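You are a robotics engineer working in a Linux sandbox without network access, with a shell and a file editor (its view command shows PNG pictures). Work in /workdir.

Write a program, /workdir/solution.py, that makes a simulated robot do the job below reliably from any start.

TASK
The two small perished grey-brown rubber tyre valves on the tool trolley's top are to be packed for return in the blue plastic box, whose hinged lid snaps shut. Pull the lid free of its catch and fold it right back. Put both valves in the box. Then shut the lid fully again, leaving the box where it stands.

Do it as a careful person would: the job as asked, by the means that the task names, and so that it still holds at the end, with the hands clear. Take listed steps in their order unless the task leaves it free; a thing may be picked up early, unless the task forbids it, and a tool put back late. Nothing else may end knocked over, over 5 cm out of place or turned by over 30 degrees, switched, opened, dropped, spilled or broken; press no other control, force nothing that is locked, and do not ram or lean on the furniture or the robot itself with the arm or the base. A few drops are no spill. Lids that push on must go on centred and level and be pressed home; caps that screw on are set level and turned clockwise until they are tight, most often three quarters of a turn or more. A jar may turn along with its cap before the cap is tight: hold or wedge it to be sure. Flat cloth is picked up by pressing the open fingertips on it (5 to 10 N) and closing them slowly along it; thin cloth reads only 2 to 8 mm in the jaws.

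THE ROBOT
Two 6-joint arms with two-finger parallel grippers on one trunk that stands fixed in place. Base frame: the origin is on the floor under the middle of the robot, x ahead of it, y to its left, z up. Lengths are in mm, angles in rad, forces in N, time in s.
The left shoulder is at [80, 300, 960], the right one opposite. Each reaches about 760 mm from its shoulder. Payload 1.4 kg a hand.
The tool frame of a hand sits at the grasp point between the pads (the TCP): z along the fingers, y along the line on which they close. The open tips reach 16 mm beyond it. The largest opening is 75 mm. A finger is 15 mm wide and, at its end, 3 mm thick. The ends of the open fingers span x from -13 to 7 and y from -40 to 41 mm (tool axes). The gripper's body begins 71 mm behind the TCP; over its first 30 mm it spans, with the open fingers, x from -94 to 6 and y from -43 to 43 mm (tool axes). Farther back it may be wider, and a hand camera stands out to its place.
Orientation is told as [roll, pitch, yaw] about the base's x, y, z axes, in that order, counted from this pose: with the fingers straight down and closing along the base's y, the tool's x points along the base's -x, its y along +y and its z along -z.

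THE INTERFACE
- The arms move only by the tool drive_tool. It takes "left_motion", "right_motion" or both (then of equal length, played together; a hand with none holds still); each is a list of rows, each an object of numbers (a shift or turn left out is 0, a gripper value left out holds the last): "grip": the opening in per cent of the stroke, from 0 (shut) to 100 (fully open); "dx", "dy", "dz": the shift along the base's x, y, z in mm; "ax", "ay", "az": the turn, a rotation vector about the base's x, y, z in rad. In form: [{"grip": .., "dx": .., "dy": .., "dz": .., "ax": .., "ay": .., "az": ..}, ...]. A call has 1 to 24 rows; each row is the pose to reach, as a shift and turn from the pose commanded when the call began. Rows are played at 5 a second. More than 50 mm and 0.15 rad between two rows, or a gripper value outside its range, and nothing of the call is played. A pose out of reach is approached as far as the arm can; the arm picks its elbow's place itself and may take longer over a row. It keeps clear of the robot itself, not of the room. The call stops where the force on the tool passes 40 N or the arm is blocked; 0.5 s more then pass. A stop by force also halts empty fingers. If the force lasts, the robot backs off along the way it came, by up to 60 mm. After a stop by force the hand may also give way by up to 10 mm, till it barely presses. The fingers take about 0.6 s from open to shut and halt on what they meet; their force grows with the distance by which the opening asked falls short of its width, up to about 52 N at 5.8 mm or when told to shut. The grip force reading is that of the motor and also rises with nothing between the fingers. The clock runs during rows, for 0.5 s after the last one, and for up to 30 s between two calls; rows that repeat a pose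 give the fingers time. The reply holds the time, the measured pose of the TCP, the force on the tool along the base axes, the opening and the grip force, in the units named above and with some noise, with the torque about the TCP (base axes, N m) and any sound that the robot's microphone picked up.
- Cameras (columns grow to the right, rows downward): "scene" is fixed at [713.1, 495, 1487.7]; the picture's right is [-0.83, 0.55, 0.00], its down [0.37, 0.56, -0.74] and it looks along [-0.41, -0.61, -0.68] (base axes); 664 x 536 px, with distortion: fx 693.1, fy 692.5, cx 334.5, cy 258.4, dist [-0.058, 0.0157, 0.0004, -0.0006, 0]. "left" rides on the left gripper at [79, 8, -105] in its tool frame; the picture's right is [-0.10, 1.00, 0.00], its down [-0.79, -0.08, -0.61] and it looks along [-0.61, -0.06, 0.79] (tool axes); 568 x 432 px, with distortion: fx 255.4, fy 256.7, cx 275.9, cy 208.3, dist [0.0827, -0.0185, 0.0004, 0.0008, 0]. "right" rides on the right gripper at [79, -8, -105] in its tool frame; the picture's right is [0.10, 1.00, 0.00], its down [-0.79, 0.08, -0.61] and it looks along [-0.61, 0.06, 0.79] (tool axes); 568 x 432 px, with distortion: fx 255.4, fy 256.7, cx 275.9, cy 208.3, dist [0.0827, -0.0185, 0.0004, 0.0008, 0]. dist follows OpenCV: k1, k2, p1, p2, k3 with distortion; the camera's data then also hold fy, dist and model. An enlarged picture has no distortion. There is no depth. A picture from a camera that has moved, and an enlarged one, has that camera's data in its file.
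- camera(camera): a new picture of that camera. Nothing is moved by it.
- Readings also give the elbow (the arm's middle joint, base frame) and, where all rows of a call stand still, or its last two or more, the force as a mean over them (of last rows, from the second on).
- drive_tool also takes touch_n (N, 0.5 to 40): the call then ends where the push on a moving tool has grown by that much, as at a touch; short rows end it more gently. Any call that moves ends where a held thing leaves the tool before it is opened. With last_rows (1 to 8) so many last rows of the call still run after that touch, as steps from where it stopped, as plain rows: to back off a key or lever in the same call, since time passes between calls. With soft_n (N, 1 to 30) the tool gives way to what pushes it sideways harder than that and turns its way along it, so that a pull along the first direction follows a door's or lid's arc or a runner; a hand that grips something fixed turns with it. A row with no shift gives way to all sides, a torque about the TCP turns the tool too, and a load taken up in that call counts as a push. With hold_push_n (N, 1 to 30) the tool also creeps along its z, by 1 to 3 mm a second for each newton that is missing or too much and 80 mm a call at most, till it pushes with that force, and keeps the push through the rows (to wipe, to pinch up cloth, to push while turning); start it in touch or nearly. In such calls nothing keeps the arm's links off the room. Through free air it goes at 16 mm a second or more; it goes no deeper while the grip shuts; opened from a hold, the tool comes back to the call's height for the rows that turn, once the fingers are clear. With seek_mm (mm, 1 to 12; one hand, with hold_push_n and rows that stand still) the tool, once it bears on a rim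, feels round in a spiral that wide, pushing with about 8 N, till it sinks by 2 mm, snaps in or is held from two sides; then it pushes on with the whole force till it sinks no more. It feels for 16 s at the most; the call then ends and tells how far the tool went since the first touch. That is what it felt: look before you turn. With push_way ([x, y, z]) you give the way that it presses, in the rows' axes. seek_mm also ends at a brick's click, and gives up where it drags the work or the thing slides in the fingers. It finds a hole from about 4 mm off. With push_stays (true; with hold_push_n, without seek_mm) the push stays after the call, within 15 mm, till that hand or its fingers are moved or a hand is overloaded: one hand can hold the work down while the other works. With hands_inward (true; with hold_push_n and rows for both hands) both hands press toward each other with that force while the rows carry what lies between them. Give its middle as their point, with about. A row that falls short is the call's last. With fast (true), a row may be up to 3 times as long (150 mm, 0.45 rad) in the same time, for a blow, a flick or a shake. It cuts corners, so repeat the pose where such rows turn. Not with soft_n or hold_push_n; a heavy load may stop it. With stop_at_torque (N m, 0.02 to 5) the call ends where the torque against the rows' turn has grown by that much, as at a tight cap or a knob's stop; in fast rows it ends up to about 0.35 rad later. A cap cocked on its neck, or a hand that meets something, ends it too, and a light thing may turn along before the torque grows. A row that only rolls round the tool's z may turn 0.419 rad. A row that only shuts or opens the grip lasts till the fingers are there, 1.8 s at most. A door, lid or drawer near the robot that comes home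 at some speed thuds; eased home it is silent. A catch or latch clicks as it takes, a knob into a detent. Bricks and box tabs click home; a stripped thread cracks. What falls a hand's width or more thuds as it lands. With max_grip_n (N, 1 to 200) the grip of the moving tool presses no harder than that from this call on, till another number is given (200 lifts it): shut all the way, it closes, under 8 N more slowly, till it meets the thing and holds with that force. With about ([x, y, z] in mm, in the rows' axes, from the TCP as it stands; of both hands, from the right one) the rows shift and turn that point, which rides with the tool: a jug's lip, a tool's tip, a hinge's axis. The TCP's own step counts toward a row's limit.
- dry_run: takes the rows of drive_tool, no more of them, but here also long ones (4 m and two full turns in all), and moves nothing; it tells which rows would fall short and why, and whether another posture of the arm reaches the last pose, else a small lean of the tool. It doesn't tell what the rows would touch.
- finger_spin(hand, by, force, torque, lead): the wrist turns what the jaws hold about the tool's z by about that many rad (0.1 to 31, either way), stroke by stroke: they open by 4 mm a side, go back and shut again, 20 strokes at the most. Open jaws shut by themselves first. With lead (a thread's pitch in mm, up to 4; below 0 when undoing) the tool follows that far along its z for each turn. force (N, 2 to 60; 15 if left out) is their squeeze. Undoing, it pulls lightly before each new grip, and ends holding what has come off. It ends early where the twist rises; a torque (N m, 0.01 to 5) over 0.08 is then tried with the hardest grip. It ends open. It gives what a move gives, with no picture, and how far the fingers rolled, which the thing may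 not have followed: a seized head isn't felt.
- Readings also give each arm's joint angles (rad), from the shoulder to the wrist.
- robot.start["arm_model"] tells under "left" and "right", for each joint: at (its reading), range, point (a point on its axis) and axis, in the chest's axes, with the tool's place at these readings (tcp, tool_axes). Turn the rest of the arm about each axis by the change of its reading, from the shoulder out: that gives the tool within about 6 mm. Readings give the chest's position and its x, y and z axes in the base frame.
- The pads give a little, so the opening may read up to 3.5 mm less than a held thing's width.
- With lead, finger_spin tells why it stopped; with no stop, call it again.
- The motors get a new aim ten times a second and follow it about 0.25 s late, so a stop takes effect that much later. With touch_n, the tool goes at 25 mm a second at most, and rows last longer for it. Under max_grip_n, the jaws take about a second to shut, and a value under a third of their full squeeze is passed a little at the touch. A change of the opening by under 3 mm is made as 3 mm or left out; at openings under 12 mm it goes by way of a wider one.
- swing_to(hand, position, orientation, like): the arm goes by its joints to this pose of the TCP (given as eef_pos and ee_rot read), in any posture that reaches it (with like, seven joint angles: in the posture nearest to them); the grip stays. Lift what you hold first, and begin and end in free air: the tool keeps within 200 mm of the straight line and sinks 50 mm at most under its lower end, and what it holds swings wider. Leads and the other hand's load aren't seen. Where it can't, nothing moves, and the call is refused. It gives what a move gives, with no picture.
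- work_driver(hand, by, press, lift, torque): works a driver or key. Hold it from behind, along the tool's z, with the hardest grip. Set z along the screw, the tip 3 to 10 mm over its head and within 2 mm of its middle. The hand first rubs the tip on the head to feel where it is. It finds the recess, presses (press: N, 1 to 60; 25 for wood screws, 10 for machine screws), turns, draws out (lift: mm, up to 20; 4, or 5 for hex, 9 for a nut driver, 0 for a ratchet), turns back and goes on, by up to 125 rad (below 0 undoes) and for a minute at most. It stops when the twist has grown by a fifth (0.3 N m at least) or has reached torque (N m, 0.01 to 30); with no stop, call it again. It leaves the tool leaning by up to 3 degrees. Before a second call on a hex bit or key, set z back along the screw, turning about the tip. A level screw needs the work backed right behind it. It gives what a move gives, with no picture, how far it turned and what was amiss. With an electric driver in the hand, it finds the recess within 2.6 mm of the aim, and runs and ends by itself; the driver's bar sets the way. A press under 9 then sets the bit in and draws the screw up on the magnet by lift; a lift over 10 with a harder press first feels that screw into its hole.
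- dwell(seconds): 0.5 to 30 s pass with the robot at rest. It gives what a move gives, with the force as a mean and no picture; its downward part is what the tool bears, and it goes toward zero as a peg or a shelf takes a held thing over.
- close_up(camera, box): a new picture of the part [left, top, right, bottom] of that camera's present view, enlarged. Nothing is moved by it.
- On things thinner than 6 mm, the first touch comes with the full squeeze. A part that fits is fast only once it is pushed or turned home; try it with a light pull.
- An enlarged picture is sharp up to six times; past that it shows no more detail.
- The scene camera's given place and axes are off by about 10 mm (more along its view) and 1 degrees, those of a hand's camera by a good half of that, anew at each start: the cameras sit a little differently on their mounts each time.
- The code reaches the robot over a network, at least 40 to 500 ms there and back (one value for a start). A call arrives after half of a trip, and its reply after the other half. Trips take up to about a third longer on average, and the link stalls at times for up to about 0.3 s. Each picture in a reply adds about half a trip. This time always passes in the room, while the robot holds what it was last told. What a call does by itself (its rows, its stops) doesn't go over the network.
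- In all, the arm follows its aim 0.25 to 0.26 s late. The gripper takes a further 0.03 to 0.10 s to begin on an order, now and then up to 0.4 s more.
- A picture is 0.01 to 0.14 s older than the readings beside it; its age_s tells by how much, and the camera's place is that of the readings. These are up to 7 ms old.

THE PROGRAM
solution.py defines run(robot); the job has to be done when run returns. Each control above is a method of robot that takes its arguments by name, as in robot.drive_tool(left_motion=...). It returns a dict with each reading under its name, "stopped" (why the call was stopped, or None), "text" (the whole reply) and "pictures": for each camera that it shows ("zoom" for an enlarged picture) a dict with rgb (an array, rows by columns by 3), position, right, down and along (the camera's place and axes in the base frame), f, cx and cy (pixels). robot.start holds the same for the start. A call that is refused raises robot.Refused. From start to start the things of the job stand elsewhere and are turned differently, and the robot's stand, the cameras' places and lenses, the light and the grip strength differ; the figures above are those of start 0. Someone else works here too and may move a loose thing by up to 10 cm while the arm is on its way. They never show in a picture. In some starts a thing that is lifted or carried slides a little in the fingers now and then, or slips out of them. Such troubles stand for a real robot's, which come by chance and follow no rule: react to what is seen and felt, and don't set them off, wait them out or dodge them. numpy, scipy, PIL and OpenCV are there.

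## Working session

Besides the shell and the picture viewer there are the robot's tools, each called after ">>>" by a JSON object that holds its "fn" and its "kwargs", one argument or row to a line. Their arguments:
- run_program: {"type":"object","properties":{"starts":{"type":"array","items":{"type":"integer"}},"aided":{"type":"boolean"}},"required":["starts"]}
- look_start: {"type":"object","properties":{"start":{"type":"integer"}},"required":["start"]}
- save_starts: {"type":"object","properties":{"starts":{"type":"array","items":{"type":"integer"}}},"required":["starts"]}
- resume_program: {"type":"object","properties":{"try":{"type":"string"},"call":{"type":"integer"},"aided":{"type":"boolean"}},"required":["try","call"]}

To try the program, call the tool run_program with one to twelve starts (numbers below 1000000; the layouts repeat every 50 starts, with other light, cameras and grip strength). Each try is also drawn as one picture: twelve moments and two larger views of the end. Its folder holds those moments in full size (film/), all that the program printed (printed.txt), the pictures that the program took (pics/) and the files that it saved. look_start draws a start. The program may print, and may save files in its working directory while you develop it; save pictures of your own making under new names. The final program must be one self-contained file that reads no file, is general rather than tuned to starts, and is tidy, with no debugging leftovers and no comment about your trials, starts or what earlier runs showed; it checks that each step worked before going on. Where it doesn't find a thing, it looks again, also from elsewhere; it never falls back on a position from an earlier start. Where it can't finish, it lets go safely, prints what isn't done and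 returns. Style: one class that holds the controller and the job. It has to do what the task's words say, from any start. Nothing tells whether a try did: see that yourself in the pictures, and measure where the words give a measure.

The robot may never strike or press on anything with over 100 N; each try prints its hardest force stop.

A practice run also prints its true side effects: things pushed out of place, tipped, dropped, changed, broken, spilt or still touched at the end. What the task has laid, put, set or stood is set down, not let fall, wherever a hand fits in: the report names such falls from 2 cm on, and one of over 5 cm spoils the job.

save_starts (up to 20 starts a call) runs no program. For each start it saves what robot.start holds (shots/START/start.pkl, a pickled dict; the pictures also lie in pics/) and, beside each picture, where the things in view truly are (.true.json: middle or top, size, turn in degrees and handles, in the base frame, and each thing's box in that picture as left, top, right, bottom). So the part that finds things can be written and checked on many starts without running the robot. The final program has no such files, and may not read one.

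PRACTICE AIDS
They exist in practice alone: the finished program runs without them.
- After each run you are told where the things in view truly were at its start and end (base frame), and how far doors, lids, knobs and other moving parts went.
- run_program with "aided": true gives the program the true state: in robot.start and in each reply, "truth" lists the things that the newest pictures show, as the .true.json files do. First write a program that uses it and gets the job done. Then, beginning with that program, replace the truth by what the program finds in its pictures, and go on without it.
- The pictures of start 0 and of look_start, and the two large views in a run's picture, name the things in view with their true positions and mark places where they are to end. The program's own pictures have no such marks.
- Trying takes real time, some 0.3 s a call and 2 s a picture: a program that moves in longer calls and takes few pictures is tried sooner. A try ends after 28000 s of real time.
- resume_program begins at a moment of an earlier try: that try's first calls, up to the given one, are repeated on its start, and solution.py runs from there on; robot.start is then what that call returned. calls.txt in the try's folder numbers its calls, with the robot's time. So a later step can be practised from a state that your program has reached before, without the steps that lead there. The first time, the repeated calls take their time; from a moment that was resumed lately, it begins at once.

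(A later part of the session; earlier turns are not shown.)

```bash
cd /workdir; wc -l src/*.py; cat src/00_head.py src/10_arms.py
```

```text
  178 src/00_head.py
  144 src/10_arms.py
  167 src/20_sight.py
  189 src/30_survey.py
   98 src/40_carry.py
   74 src/50_lid.py
  850 total
"""Pack two tyre valves into the snap-lid box on the tool trolley.

Lengths are in mm, angles in degrees unless they are joint angles, forces in N. Poses are 4 x 4
matrices. The box frame lies on the mat under the box's middle, with x toward the lid's tab.
"""
import itertools

import cv2
import numpy as np
from scipy import ndimage
from scipy.spatial.transform import Rotation

inv, norm = np.linalg.inv, np.linalg.norm

LEFT, RIGHT = 'left', 'right'
OTHER = {LEFT: RIGHT, RIGHT: LEFT}
UP = np.array([0.0, 0.0, 1.0])
MAT = 770.0                                           # height of the trolley's top
HINGE = np.array([-71.0, 0.0, 44.0])                  # in the box frame
STIFFNESS = np.array([80, 80, 80, 10, 10, 10.0])      # of the joints, N m per rad
FRICTION = np.array([3, 13, 10, 5, 6, 4]) * 1e-3      # by which a joint trails its aim, rad

# What the pictures are to tell. For each arm: the offsets of its six joints, the shift of its foot,
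# and the shift and turn of its camera. Then the box's spot (x, y, heading) now and at the outset.
ARM = {LEFT: slice(0, 15), RIGHT: slice(15, 30)}
BOX, HOME = slice(30, 33), slice(33, 36)
ARM_DOUBT = np.array([0.5, 0.5, 0.5, 3, 1.3, 2.5, 5, 5, 5, 3.5, 3.5, 3.5, 0.4, 0.4, 0.4])
VIEW_DOUBT = np.array([0.8, 0.8, 0.8, 0.15, 0.15, 0.15])
GOOD_FIT = 0.87

CELL = 5.0                                            # of the map of the trolley's top
GRID = np.stack(np.meshgrid(np.arange(250, 900, CELL), np.arange(-450, 520, CELL), indexing='ij'), -1)
LOW, TALL = 22.0, 200.0                               # heights allowed for flat and for bulky things
SQUEEZE = 4.5                                         # with which the box is held while it slides
PEG_GAP, PEG_LOAD = 44.0, 24.0                        # of the fingers that stand behind the box as a stop


class Failed(Exception):
    """A step of the job that could not be done."""


def pose(turn=np.eye(3), place=(0, 0, 0)):
    T = np.eye(4)
    T[:3, :3], T[:3, 3] = turn, place
    return T


def rot(vector):
    return cv2.Rodrigues(np.asarray(vector, float))[0]


def shift(x=0.0, y=0.0, z=0.0):
    return pose(place=(x, y, z))


def turn(axis, degrees):
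    return pose(rot(np.radians(degrees) * np.eye(3)['xyz'.index(axis)]))


def apply(T, points):
    return np.asarray(points, float) @ T[:3, :3].T + T[:3, 3]


def twist(A, B):
    """Shift and rotation vector, along the base axes, that lead from pose A to pose B."""
    return np.r_[B[:3, 3] - A[:3, 3], Rotation.from_matrix(B[:3, :3] @ A[:3, :3].T).as_rotvec()]


def nudge(step):
    """Pose from a shift and a rotation vector in degrees."""
    return pose(rot(np.radians(step[3:])), step[:3])


def nudge_of(T):
    return np.r_[T[:3, 3], np.degrees(Rotation.from_matrix(T[:3, :3]).as_rotvec())]


def moved(T, step):
    return pose(rot(step[3:]) @ T[:3, :3], T[:3, 3] + step[:3])


def wrap(degrees):
    return (degrees + 180) % 360 - 180


def heading(vector):
    return np.degrees(np.arctan2(vector[1], vector[0]))


def flat(spot):
    """Frame on the mat at spot = (x, y, heading)."""
    return shift(spot[0], spot[1], MAT) @ turn('z', spot[2])


def near(spot, other, distance):
    return norm(spot[:2] - other[:2]) < distance and abs(wrap(spot[2] - other[2])) < distance / 2


def pointing(at, bearing, tilt, roll=0.0, point=(2, 0, 16)):
    """Tool pose with a point of the fingers at a place. They point down and, by tilt, toward the
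    bearing; without roll they close across the bearing and the camera rides behind them."""
    down = pose(np.diag([-1.0, 1.0, -1.0]))
    return (shift(*at) @ turn('z', bearing) @ turn('y', -tilt) @ turn('z', roll) @ down
            @ shift(*-np.asarray(point, float)))


def block(xs, ys, zs):
    return np.array([(x, y, z) for x in xs for y in ys for z in zs], float)


def hull_of(mask):
    hull = np.zeros(mask.shape, np.uint8)
    if mask.any():
        cv2.fillConvexPoly(hull, cv2.convexHull(cv2.findNonZero(mask.astype(np.uint8))), 1)
    return hull > 0


def outline(inset, z, steps=6):
    """The box's rounded outline at a height, drawn in by inset."""
    angles = np.concatenate([np.linspace(0, np.pi / 2, steps) + k * np.pi / 2 for k in range(4)])
    middles = np.repeat([(42.3, 77.9), (-42.3, 77.9), (-42.3, -77.9), (42.3, -77.9)], steps, axis=0)
    return np.c_[middles + max(27.1 - inset, 4) * np.c_[np.cos(angles), np.sin(angles)], np.full(4 * steps, z)]


def rod(x, z, radius, ys):
    angles = np.arange(10) * np.pi / 5
    return np.array([(x + radius * np.cos(a), y, z + radius * np.sin(a)) for a in angles for y in ys])


def swing_of(lid):
    return shift(*HINGE) @ turn('y', -lid) @ shift(*-HINGE)


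def box_parts(lid=0.0):
    """Corner points of the box's convex parts, with the lid open by an angle."""
    swung = swing_of(lid)
    base = np.vstack([outline(*ring) for ring in ((9.8, 0), (6.3, 3.6), (0, 43))])
    cover = np.vstack([outline(*ring) for ring in ((0, 44.5), (2.7, 67.1), (4.3, 68.2), (9.4, 72.1), (25.1, 73.8))])
    tab = np.vstack([rod(71.8, 50, 3.5, (-33.5, 33.5)), block((62, 71.8), (-34.5, 34.5), (47, 53))])
    return [base, apply(swung, cover), apply(swung, tab), block((60, 71.9), (-23.9, 23.9), (22.3, 42)),
            rod(-70.3, 44, 4, (38.4, 77.8)), rod(-70.3, 44, 4, (-77.8, -38.4))]


def beside_box(points):
    """How far points of the box frame lie outside its upright walls."""
    return norm(np.maximum(abs(points[..., :2]) - (42.3, 77.9), 0), axis=-1) - 27.1


def hand_parts(gap):
    """Corner points of the hand's convex parts in the tool frame: fingers, body, wrist and camera."""
    finger = np.vstack([block((-4, 7), (gap / 2, gap / 2 + 3), (16,)), block((-80, 7), (gap / 2, gap / 2 + 30), (-58,))])
    return [finger, finger * [1, -1, 1], block((-94, 7), (-46, 46), (-68, -101)), block((-84, -4), (-40, 40), (-101, -220)),
            block((0, 60), (-12, 12), (-105, -130)), block((60, 100), (-25, 25), (-92, -130))]


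def fill(part, count=5):
    """Points throughout a part with eight corners."""
    corners = part[np.lexsort(part.T)].reshape(2, 2, 2, 3)
    weights = np.linspace([1, 0], [0, 1], count)
    return np.einsum('ai,bj,ck,ijkx->abcx', weights, weights, weights, corners).reshape(-1, 3)


class ValvePacker:
    def __init__(self, robot):
        self.robot = robot
        self.now = dict(robot.start)
        self.arm = {hand: self.read_arm(hand) for hand in (LEFT, RIGHT)}
        self.aim = {hand: self.reading(hand) for hand in self.arm}
        self.lag = {hand: np.array([-FRICTION, FRICTION]) for hand in self.arm}
        self.load = {hand: np.zeros(6) for hand in self.arm}
        self.state = np.zeros(36)
        self.spread = np.diag(np.r_[ARM_DOUBT, ARM_DOUBT, np.ones(6)] ** 2)
        self.lid = None                               # its angle, once the box is found
        self.touched = False
        self.views = []
        self.off_low = self.off_tall = np.full(GRID.shape[:2], 1e3)
        self.tilts = {}

    # ------------------------------------------------------------------ arms

    def read_arm(self, hand):
        model, used = self.now['arm_model'][hand], [0, 1, 3, 4, 5, 6]
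        chest = pose(np.array(self.now['chest axes']).T, self.now['chest position'])
        axes = np.array(model['axis'])[used] @ chest[:3, :3].T
        tool_turn = Rotation.from_matrix(chest[:3, :3] @ np.array(model['tool_axes']).T).as_matrix()
        return dict(at=np.array(model['at'])[used], range=np.array(model['range'])[used].T,
                    points=apply(chest, np.array(model['point'])[used]),
                    axes=axes / norm(axes, axis=1)[:, None],
                    tool=pose(tool_turn, apply(chest, model['tcp'])))

    def chain(self, hand, joints, state=None):
        """The tool's pose, and a point on and the direction of each joint's axis: as the motors
        read them or, given a state, as they truly are."""
        arm, T, points, axes = self.arm[hand], np.eye(4), [], []
        if state is not None:
            offsets = np.radians(state[ARM[hand]][:6])
            levers = np.cross(arm['axes'], arm['tool'][:3, 3] - arm['points'])
            T, joints = shift(*state[ARM[hand]][6:9] - offsets @ levers), joints + offsets
        for point, axis, angle in zip(arm['points'], arm['axes'], joints - arm['at']):
            points.append(apply(T, point))
            axes.append(T[:3, :3] @ axis)
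            R = rot(axis * angle)
            T = T @ pose(R, point - R @ point)
        return T @ arm['tool'], np.array(points), np.array(axes)

    def solve(self, hand, target, state, seed=None, margin=0.01):
        """Joint angles for a pose of the tool, and by how much they miss it."""
        low, high = self.arm[hand]['range']
        joints = self.arm[hand]['at'] if seed is None else seed
        for _ in range(40):
            T, points, axes = self.chain(hand, joints, state)
            miss = twist(T, target) * [1, 1, 1, 200, 200, 200]
            J = np.vstack([np.cross(axes, T[:3, 3] - points).T, 200 * axes.T])
            step = np.linalg.solve(J.T @ J + 60 * np.eye(6), J.T @ miss)
            before, joints = joints, np.clip(joints + step / max(1, abs(step).max() / 0.4), low + margin, high - margin)
            if abs(joints - before).max() < 2e-4:
                break
        return joints, norm(miss)

    def reaches(self, hand, target, margin=0.06):
        return self.solve(hand, target, self.state, margin=margin)[1] < 1

    def reading(self, hand):
        R = Rotation.from_euler('xyz', self.now[hand + '_ee_rot']).as_matrix()
        return pose(R @ np.diag([-1.0, 1.0, -1.0]), self.now[hand + '_eef_pos'])

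    def joints(self, hand, T=None):
        seed = np.array(self.now[hand + '_joint angles'])[[0, 1, 3, 4, 5, 6]]
        return self.solve(hand, self.reading(hand) if T is None else T, None, seed, margin=-0.2)[0]

    def tool(self, hand):
        return self.chain(hand, self.joints(hand), self.state)[0]

    def gap(self, hand):
        return self.now[hand + '_finger_gap']

    def drive(self, paths, gaps=None, **options):
        """Plays lists of commanded poses; tells whether they were played to their end."""
        count = max(map(len, paths.values()))
        for first in range(0, count, 24):
            motions = {}
            for hand, path in paths.items():
                part = (path + path[-1:] * count)[first:min(first + 24, count)]
                grip = {'grip': float(gaps[hand]) / 0.75} if hand in (gaps or {}) else {}
                motions[hand + '_motion'] = [
                    dict(zip(('dx', 'dy', 'dz', 'ax', 'ay', 'az'), twist(self.aim[hand], T).tolist()), **grip)
                    for T in part]
                self.aim[hand] = part[-1]
            reply = self.robot.drive_tool(**motions, **options)
            self.now.update(reply)
            if reply['stopped'] or 'out of reach' in reply['text']:
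                for hand in paths:
                    self.aim[hand], self.load[hand] = self.reading(hand), np.zeros(6)
                return False
        return True

    def follow(self, plans, gaps=None, rest=0, learn=True, **options):
        """Plays lists of (joint angles, joint torques), aiming beyond them by friction and load."""
        paths, ways = {}, {}
        for hand, plan in plans.items():
            joints, last = self.joints(hand), self.aim[hand]
            T, points, axes = self.chain(hand, joints)
            levers = np.maximum(norm(np.cross(axes, T[:3, 3] - points), axis=1), 60)
            lead = np.clip(self.joints(hand, last) - joints - self.load[hand] / STIFFNESS, *self.lag[hand])
            way, path = np.full(6, -1), []
            for goal, torques in plan:
                turning = abs(goal - joints) * levers > 0.35
                way = np.where(turning, goal > joints, way)
                lead = np.where(turning, np.where(goal > joints, self.lag[hand][1], self.lag[hand][0]), lead)
                joints = np.where(turning, goal, joints)
                aim = np.clip(joints + lead + torques / STIFFNESS, *(self.arm[hand]['range'] + [[0.004], [-0.004]]))
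                step = twist(last, self.chain(hand, aim)[0])
                rows = int(max(norm(step[:3]) / 48, norm(step[3:]) / 0.145)) + 1
                path += [moved(last, step * (row + 1) / rows) for row in range(rows)]
                last = path[-1]
            paths[hand], ways[hand], self.load[hand] = path + [last] * rest, way, torques
        done = self.drive(paths, gaps, **options)
        for hand in plans if done and learn else ():
            miss = plans[hand][-1][0] - self.joints(hand)
            for joint in np.flatnonzero(ways[hand] >= 0):
                side = ways[hand][joint]
                limits = sorted([0, (2 * side - 1) * 2.5 * FRICTION[joint]])
                self.lag[hand][side, joint] = np.clip(self.lag[hand][side, joint] + 0.8 * miss[joint], *limits)
        return done

    def plan(self, hand, stages):
        """Joint angles and torques for stages of (tool pose, force that the fingertips exert)."""
        joints, rows = self.joints(hand), []
        for T, force in stages:
            joints, _ = self.solve(hand, T, self.state, joints)
            T, points, axes = self.chain(hand, joints, self.state)
            rows.append((joints, np.cross(axes, apply(T, (2, 0, 16)) - points) @ force / 1000))
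        return rows

    @staticmethod
    def line(start, end, stride=35.0, force=np.zeros(3)):
        step = twist(start, end)
        rows = int(max(norm(step[:3]) / stride, norm(step[3:]) / 0.11)) + 1
        return [(moved(start, step * (row + 1) / rows), force) for row in range(rows)]

    def move(self, hand, *targets, stride=35.0, gap=None, within=None, **options):
        """Straight moves through free air; with within, the last pose is met that closely."""
        stages = [(self.tool(hand), None)]
        for T in targets:
            stages += self.line(stages[-1][0], T, stride)
        done = self.follow({hand: self.plan(hand, stages[1:])}, None if gap is None else {hand: gap}, **options)
        for _ in range(3 if within else 0):
            if not done or norm(self.tool(hand)[:3, 3] - targets[-1][:3, 3]) < within:
                break
            done = self.follow({hand: self.plan(hand, stages[-1:])}, rest=1)
        return done

    def joint_line(self, hand, start, end):
        samples = [self.chain(hand, joints)[0] for joints in np.linspace(start, end, 9)]
        steps = np.array([twist(A, B) for A, B in zip(samples, samples[1:])])
        rows = int(8 * max(norm(steps[:, :3], axis=1).max() / 44, norm(steps[:, 3:], axis=1).max() / 0.135)) + 1
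        return np.linspace(start, end, rows + 1)[1:]

    def press(self, stages, gaps=None, rest=1):
        """Plays stages of (tool pose, force) in contact, with one hand or both."""
        return self.follow({hand: self.plan(hand, rows) for hand, rows in stages.items()}, gaps, rest, learn=False)
```

```bash
cd /workdir; cat src/20_sight.py src/30_survey.py
```

```text
    # ------------------------------------------------------------------ pictures

    def picture(self, hand):
        return self.view_from(hand, self.robot.camera(camera=hand)['pictures'][hand])

    def view_from(self, hand, shot):
        axes = Rotation.from_matrix(np.c_[shot['right'], shot['down'], shot['along']]).as_matrix()
        lens = np.array([[shot['f'], 0, shot['cx']], [0, shot.get('fy', shot['f']), shot['cy']], [0, 0, 1]])
        view = dict(hand=hand, rgb=shot['rgb'], K=lens, dist=np.array(shot.get('dist', np.zeros(5)), float),
                    joints=self.joints(hand), mount=inv(self.reading(hand)) @ pose(axes, shot['position']))
        own = hand_parts(self.gap(hand))[:2] + [block((-94, 9), (-60, 60), (-90, -56))]
        parts = [apply(self.tool(hand), part) for part in own]
        for part in hand_parts(self.gap(OTHER[hand])):
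            part = apply(self.tool(OTHER[hand]), part)
            if apply(inv(self.eye(view)), part)[:, 2].min() > 20:
                parts.append(part)
        view['hidden'] = ndimage.distance_transform_edt(~self.cover(view, parts)) < 0.05 * shot['f']
        return view

    def eye(self, view, state=None):
        state = self.state if state is None else state
        hand = view['hand']
        return self.chain(hand, view['joints'], state)[0] @ view['mount'] @ nudge(state[ARM[hand]][9:])

    def project(self, view, points):
        local = apply(inv(self.eye(view)), np.reshape(points, (-1, 3)))
        plane = local[:, :2] / np.maximum(local[:, 2:], 5)
        k1, k2, _, _, k3 = view['dist']
        square = np.minimum((plane ** 2).sum(1, keepdims=True), 2.0)
        plane = plane * (1 + k1 * square + k2 * square ** 2 + k3 * square ** 3)
        return plane * np.diag(view['K'])[:2] + view['K'][:2, 2]

    @staticmethod
    def unproject(view, pixels):
        return cv2.undistortPoints(np.asarray(pixels, float).reshape(-1, 1, 2), view['K'], view['dist'])[:, 0]

    def on_plane(self, view, pixels, height):
        """Where the rays of pixels meet a level plane at a height over the mat."""
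        plane, eye = self.unproject(view, pixels), self.eye(view)
        rays = np.c_[plane, np.ones(len(plane))] @ eye[:3, :3].T
        return eye[:3, 3] + rays * (MAT + height - eye[2, 3]) / np.minimum(rays[:, 2:], -0.02)

    def cover(self, view, parts):
        """The pixels that convex parts cover."""
        mask = np.zeros(view['rgb'].shape[:2], np.uint8)
        for part in parts:
            cv2.fillConvexPoly(mask, cv2.convexHull(self.project(view, part).clip(-9e3, 9e3).astype(np.int32)), 1)
        return mask > 0

    def sample(self, view, points, image):
        """An image's values at the pixels of points, NaN where these are not in view."""
        u, v = self.project(view, points).T
        seen = ndimage.map_coordinates(view['hidden'], [v, u], order=0, cval=True) == 0
        values = ndimage.map_coordinates(image.astype(np.float32), [v, u], order=1)
        return np.where(seen, values, np.nan).reshape(np.shape(points)[:-1])

    @staticmethod
    def blue(view, expected=True):
        """The pixels that have the blue found where the box is expected, those that may be a sheen
        on it, and how blue each pixel is."""
        red, green, blue = cv2.GaussianBlur(view['rgb'].astype(np.float32), (0, 0), 0.7).transpose(2, 0, 1)
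        depth = (blue - red) / (blue + 1)
        bluish = (blue - red > 18) & (green > 0.3 * blue) & (green < 0.9 * blue)
        sure = bluish & (depth > 0.42) & expected
        if sure.sum() < 50:
            return sure, sure, blue
        mask = bluish & (depth > max(0.77 * np.median(depth[sure]), 0.36))
        mask |= (blue > min(1.12 * np.percentile(blue[sure], 70), 250)) & (blue - red > 25)
        sheen = (blue > 0.85 * np.median(blue[sure])) & (blue - red > 10)
        return ndimage.binary_opening(mask, np.ones((3, 3))), sheen, blue - 0.7 * red

    def box_edge(self, view, expected):
        """The blue patches that lie mostly on the expected pixels, and the points of their outline."""
        mask, sheen, strength = self.blue(view, expected)
        labels, _ = ndimage.label(mask & (ndimage.distance_transform_edt(~expected) < 45))
        sizes = np.bincount(labels.ravel())
        mask = ((np.bincount(labels.ravel(), expected.ravel()) > 0.3 * sizes) & (sizes > 30))[labels] & (labels > 0)
        mask |= sheen & hull_of(mask)
        mask = ndimage.binary_fill_holes(cv2.morphologyEx(mask.astype(np.uint8), cv2.MORPH_CLOSE, np.ones((5, 5))))
        clear = ndimage.binary_erosion(~view['hidden'], iterations=3)
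        points, across = [np.zeros((0, 2))], np.arange(-3, 3.01, 0.25)
        for contour in cv2.findContours(mask.astype(np.uint8), cv2.RETR_EXTERNAL, cv2.CHAIN_APPROX_NONE)[0]:
            pixels = contour[:, 0]
            smooth = ndimage.gaussian_filter1d(pixels.astype(float), 1.5, axis=0, mode='wrap')
            normals = (np.roll(smooth, -1, 0) - np.roll(smooth, 1, 0))[:, ::-1] * [1, -1]
            normals /= norm(normals, axis=1)[:, None] + 1e-9
            probes = smooth[:, None] + normals[:, None] * across[:, None]
            profile = ndimage.map_coordinates(strength, [probes[..., 1], probes[..., 0]], order=1, mode='nearest')
            weights = abs(np.gradient(profile, axis=1)) ** 3 + 1e-9
            exact = smooth + normals * (weights @ across / weights.sum(1))[:, None]
            points.append(exact[clear[pixels[:, 1], pixels[:, 0]]][::2])
        return mask, np.vstack(points)

    @staticmethod
    def match(edge, parts, box_to_camera):
        """For each outline point, the nearest place on the model's outline and the normal there."""
        best = np.full(len(edge), np.inf)
        places, normals = np.zeros((len(edge), 3)), np.zeros((len(edge), 2))
        for part in parts:
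            local = apply(box_to_camera, part)
            depth = np.maximum(local[:, 2], 5)
            plane = local[:, :2] / depth[:, None]
            a = cv2.convexHull(plane.astype(np.float32), returnPoints=False).ravel()
            b = np.roll(a, -1)
            sides = plane[b] - plane[a]
            outward = sides[:, ::-1] * [1, -1] / (norm(sides, axis=1)[:, None] + 1e-12)
            beyond = edge @ outward.T - (plane[a] * outward).sum(1)
            k, distance = beyond.argmax(1), beyond.max(1)
            t = (((edge - plane[a[k]]) * sides[k]).sum(1) / ((sides[k] ** 2).sum(1) + 1e-12)).clip(0, 1)
            t = t * depth[a[k]] / (t * depth[a[k]] + (1 - t) * depth[b[k]])
            nearer = distance < best
            best[nearer], normals[nearer] = distance[nearer], outward[k[nearer]]
            places[nearer] = (part[a[k]] + t[:, None] * (part[b[k]] - part[a[k]]))[nearer]
        return places, normals

    def fit(self, view, edge, model, spread, lid=0.0):
        """Finds the parameters with which model(parameters), the box's pose in the camera's frame,
        explains the outline points. spread is their covariance beforehand; returns them, their
        covariance after this view and each point's miss in pixels."""
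        edge, parts, focal = self.unproject(view, edge), box_parts(lid), view['K'][0, 0]
        x, prior = np.zeros(len(spread)), inv(spread)
        for scale in np.r_[np.geomspace(20, 0.6, 18), [0.6] * 8]:
            places, normals = self.match(edge, parts, model(x))

            def misses(parameters):
                local = apply(model(parameters), places)
                return ((edge - local[:, :2] / np.maximum(local[:, 2:], 5)) * normals).sum(1) * focal

            miss = misses(x)
            J = np.array([misses(x + step) - miss for step in 1e-4 * np.eye(len(x))]).T / 1e-4
            weights = 1 / (1 + (miss / scale) ** 2) / (3 * scale) ** 2
            information = J.T @ (J * weights[:, None]) + prior
            x = x - np.linalg.solve(information, J.T @ (weights * miss) + prior @ x)
        return x, inv(information), miss

    def explain(self, view, lid=0.0, learn=True):
        """Fits the box to a view from about where it is believed to be. Returns how well it fits,
        from 0 to 1; a good fit corrects the box's spot and the arms' errors."""
        def relative(state):
            return inv(self.eye(view, state)) @ flat(state[BOX])

        spread, view['close'] = self.spread, 0.0
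        mask, edge = self.box_edge(view, self.box_pixels(view, flat(self.state[BOX]), lid))
        if len(edge) < 40:
            return 0.0
        before = relative(self.state)
        slopes = np.array([nudge_of(relative(self.state + step) @ inv(before))
                           for step in 0.01 * np.eye(len(self.state))]).T / 0.01
        doubt = slopes @ spread @ slopes.T + np.diag(VIEW_DOUBT ** 2)
        step, doubt_left, miss = self.fit(view, edge, lambda x: nudge(x) @ before, doubt, lid)
        seen = nudge(step) @ before
        drawn, shown = self.box_pixels(view, self.eye(view) @ seen, lid), ~view['hidden']
        overlap = (drawn & mask & shown).sum() / max(((drawn | mask) & shown).sum(), 1)
        quality = overlap * (0.7 + 0.3 * (abs(miss) < 1.2).mean()) * (step @ inv(doubt) @ step < 60)
        if learn and quality > GOOD_FIT:
            gain = spread @ slopes.T @ inv(doubt)
            state = self.state + gain @ step
            explained = (slopes @ gain @ step)
            self.state = state + gain @ (nudge_of(nudge(explained) @ before @ inv(relative(state))))
            self.spread = spread - gain @ (doubt - doubt_left) @ gain.T
        view['close'] = (abs(miss) < 0.7).mean()
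        view['box'], view['edge'], view['miss'], view['chi'] = self.eye(view) @ seen, edge, miss, step @ inv(doubt) @ step
        return quality

    def box_pixels(self, view, box, lid=0.0):
        return self.cover(view, [apply(box, part) for part in box_parts(lid)])

    # ------------------------------------------------------------------ the trolley's top

    def box(self):
        return flat(self.state[BOX])

    def against_mat(self, view):
        """Each pixel's colour, in logarithms, relative to the mat around the box, and the pixels
        where the box or a hand is in the way."""
        colour = np.log(cv2.GaussianBlur(view['rgb'].astype(np.float32), (0, 0), 1.0) + 12)
        blocked = view['hidden'] | (ndimage.distance_transform_edt(~self.box_pixels(view, self.box(), self.lid)) < 7)
        ring = apply(self.box(), np.vstack([outline(-width, 0, 12) for width in (15, 30, 45, 60)]))
        ring = ring[self.sample(view, ring, blocked) == 0]
        if len(ring) < 10:
            return colour, np.ones_like(blocked)
        u, v = self.project(view, ring).round().astype(int).T
        return colour - np.median(colour[v, u], axis=0), blocked

    def chart(self):
        """Maps the distances to flat things, the rim among them, and to bulky ones."""
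        cells = np.dstack([GRID, np.full(GRID.shape[:2], MAT)])
        seen = coloured = uneven = 0
        for view in self.views:
            colour, blocked = self.against_mat(view)
            light = colour.mean(2)
            odd = (light > 0.55) | (norm(colour - light[..., None], axis=2) > 0.14)
            rough = odd | (light < -0.65) | (np.hypot(*np.gradient(light)) > 0.05)
            weight = (self.sample(view, cells, blocked) == 0) / norm(cells - self.eye(view)[:3, 3], axis=2) ** 4
            seen += weight
            coloured += weight * (self.sample(view, cells, ndimage.binary_closing(odd, iterations=2)) > 0.5)
            uneven += weight * (self.sample(view, cells, rough) > 0.5)
        beside = beside_box(apply(inv(self.box()), cells))
        labels, _ = ndimage.label((uneven >= 0.5 * seen) & (beside > 4) & ((seen > 0) | (beside > 70)))
        labels, _ = ndimage.label(ndimage.binary_opening((np.bincount(labels.ravel()) < 10)[labels] | (labels == 0), iterations=2))
        free = labels == labels.flat[beside.argmin()]
        inside = ndimage.binary_dilation(hull_of(ndimage.binary_opening(free, iterations=5)), iterations=7)
        cores = ndimage.distance_transform_edt((coloured > 0.65 * seen) & inside) * CELL > 21
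        self.off_low = ndimage.distance_transform_edt(free) * CELL
        self.off_tall = ndimage.distance_transform_edt(~cores) * CELL - 23 if cores.any() else np.full(free.shape, 1e3)

    @staticmethod
    def on_map(layer, points):
        cells = (points[..., :2] - GRID[0, 0]) / CELL
        return ndimage.map_coordinates(layer, np.moveaxis(cells, -1, 0), order=1, mode='nearest')

    def clearance(self, T, gap=0.0, fingers=True, box=True):
        """The least distance of a hand from the mat and the things on it."""
        points = apply(T, np.vstack([fill(part) for part in hand_parts(gap)[0 if fingers else 2:]]))
        height = points[:, 2] - MAT
        distances = [height, np.maximum(self.on_map(self.off_low, points), height - LOW),
                     np.maximum(self.on_map(self.off_tall, points), height - TALL)]
        if box and self.lid is not None:
            base = apply(inv(self.box()), points)
            cover, wall = apply(inv(swing_of(self.lid)), base), beside_box(base)
            distances += [np.maximum(abs(wall) if self.lid > 90 else wall, height - 44),
                          np.maximum(beside_box(cover), abs(cover[:, 2] - 60) - 16)]
        return np.min(distances)

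    def travel(self, targets, gaps=None):
        """Moves by the joints, with the arm raised on the way as far as the things require."""
        plans = {}
        for hand, T in targets.items():
            start, (end, _) = self.joints(hand), self.solve(hand, T, self.state, margin=0.03)
            gap, routes = max(self.gap(hand), (gaps or {}).get(hand, 0)), []
            for lift in (0, 0.12, 0.25, 0.4):
                up = np.array([0, -lift, 0, 0, 0, 0])
                corners = [start, start + up, end + up, end] if lift else [start, end]
                route = np.vstack([self.joint_line(hand, a, b) for a, b in zip(corners, corners[1:])])
                room = [self.clearance(self.chain(hand, joints, self.state)[0], gap) for joints in (start, *route)]
                routes.append((min(min(room) - min(room[0], room[-1], 40) + 3, 0), -lift, route))
                if routes[-1][0] == 0:
                    break
            plans[hand] = [(joints, np.zeros(6)) for joints in max(routes, key=lambda r: r[:2])[2]]
        return self.follow(plans, gaps, rest=1)

    def park(self, *hands):
        places = {LEFT: ((300, 380, 1010), 15), RIGHT: ((260, -270, 1020), 10)}
        return self.travel({hand: pointing(*places[hand], 8) for hand in hands})

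    # ------------------------------------------------------------------ finding the box

    def look(self, hand, target, distance=340.0, roll=0.0, tilt=0):
        """Takes a picture of a place from as steeply above as the arm allows."""
        bearing = heading(np.subtract(target, self.arm[hand]['points'][0]))
        point = np.array([79, 0, -105]) + distance * np.array([-0.34, 0, 0.94])
        for tilt in range(tilt, 76, 4):
            T = pointing(target, bearing, tilt, roll, point)
            if self.clearance(T) > (45 if self.lid is not None else 130) and self.reaches(hand, T, 0.08):
                self.travel({hand: T}, {hand: 0})
                break
        return self.picture(hand)

    def blue_patches(self, view):
        """Middle and heading of each blue patch that could be the box or a part of it."""
        size = np.array(view['hidden'].shape)
        places = self.on_plane(view, np.argwhere(np.ones(size))[:, ::-1], 60).reshape(*size, 3)[..., :2]
        in_reach = (abs(places - (540, 50)) < (260, 420)).all(2) & ~view['hidden']
        labels, _ = ndimage.label(ndimage.binary_opening(self.blue(view, in_reach)[0] & in_reach, np.ones((7, 7))))
        sizes, patches = np.bincount(labels.ravel()), []
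        for label in np.argsort(-sizes[1:])[:3] + 1:
            middle, sides, angle = cv2.minAreaRect(places[labels == label].astype(np.float32))
            if 45 < min(sides) and max(sides) < 400:
                patches.append(np.array([*middle, angle + 90 * (sides[0] > sides[1])]))
        return patches

    def suppose(self, spot, doubt):
        """Takes the box to be at a spot, whatever was known of it before."""
        self.state[BOX] = spot
        self.spread[BOX], self.spread[:, BOX] = 0, 0
        self.spread[BOX, BOX] = np.diag(np.square(doubt))

    def recognise(self, view, lid=0.0, headings=None):
        """Tries the box on each blue patch of a view; keeps the best fit if it is a good one."""
        kept, trials = (self.state.copy(), self.spread.copy()), []
        for patch in self.blue_patches(view):
            for facing in headings or (patch[2], patch[2] + 90):
                self.state, self.spread = kept[0].copy(), kept[1].copy()
                self.suppose((*patch[:2], facing), (50, 50, 20))
                trials.append((self.explain(view, lid), self.state, self.spread))
        quality, *best = max(trials, key=lambda trial: trial[0], default=(0,))
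        self.state, self.spread = best if quality > GOOD_FIT else kept
        return quality > GOOD_FIT

    def search_box(self):
        for hand, place in ((LEFT, (480, 170)), (LEFT, (480, 20)), (LEFT, (620, 230)), (RIGHT, (420, -100))):
            self.park(OTHER[hand])
            view = self.look(hand, (*place, MAT + 40), 400)
            if self.recognise(view):
                return view
            for patch in self.blue_patches(view):
                view = self.look(hand, (*patch[:2], MAT + 40), 380)
                if self.recognise(view):
                    return view
        raise Failed('the blue box was not found')

    def face_front(self):
        """Fits all views with either long side as the front and keeps the better; returns its lead."""
        kept, trials = (self.state, self.spread), []
        for flip in (0, 180):
            self.state, self.spread = kept[0].copy(), kept[1].copy()
            self.suppose(kept[0][BOX] + (0, 0, flip), (15, 15, 6))
            for view in self.views:
                self.explain(view)
            trials.append((sum(view['close'] for view in self.views), self.state, self.spread))
        trials.sort(key=lambda trial: trial[0])
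        _, self.state, self.spread = trials[1]
        return trials[1][0] - trials[0][0]

    def survey(self):
        """Finds the box, which way it faces and what else is on the trolley, and calibrates the arms on it."""
        self.lid, self.views = None, []
        self.views.append(self.search_box())
        self.lid, middle = 0.0, apply(self.box(), (0, 0, 40))
        self.park(RIGHT)
        self.views += [self.look(LEFT, middle, 340, roll) for roll in (-95, -45, 20, 80)]
        for roll, tilt in ((45, 28), (-45, 28), (-95, 28), (95, 28), (None, None)):
            before = self.state, self.spread
            if self.face_front() > 0.3 or roll is None:
                break
            self.state, self.spread = before
            self.views.append(self.look(LEFT, middle, 300, roll, tilt))
        self.views += [self.look(LEFT, (480, -130, MAT), 450, roll) for roll in (0, -60)]
        self.chart()
        self.park(LEFT)
        for roll in (-70, 0, 50):
            self.views.append(self.look(RIGHT, middle, 340, roll))
            self.explain(self.views[-1])
        self.chart()

    def glance(self, *hands):
        """Takes pictures from where the hands are; tells whether they pin the box down."""
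        fits = [self.explain(self.picture(hand), self.lid) > GOOD_FIT for hand in hands]
        return any(fits) and np.diag(self.spread)[BOX].max() < 6 ** 2

    def locate(self):
        """Finds the box again after it may have moved."""
        for hand, roll in ((LEFT, 0), (LEFT, -70), (RIGHT, 0), (LEFT, 60)):
            self.park(OTHER[hand])
            view = self.look(hand, apply(self.box(), (0, 0, 40)), 380, roll)
            if self.explain(view, self.lid) > GOOD_FIT or self.recognise(view, self.lid, [self.state[BOX][2]]):
                return
        raise Failed('the box is no longer to be seen')

    def note_home(self):
        """Keeps the box's spot as it is before the first touch, with what it owes to the arms' errors."""
        if not self.touched:
            self.touched, self.state[HOME] = True, self.state[BOX]
            self.spread[HOME] = self.spread[BOX]
            self.spread[:, HOME] = self.spread[:, BOX]
```

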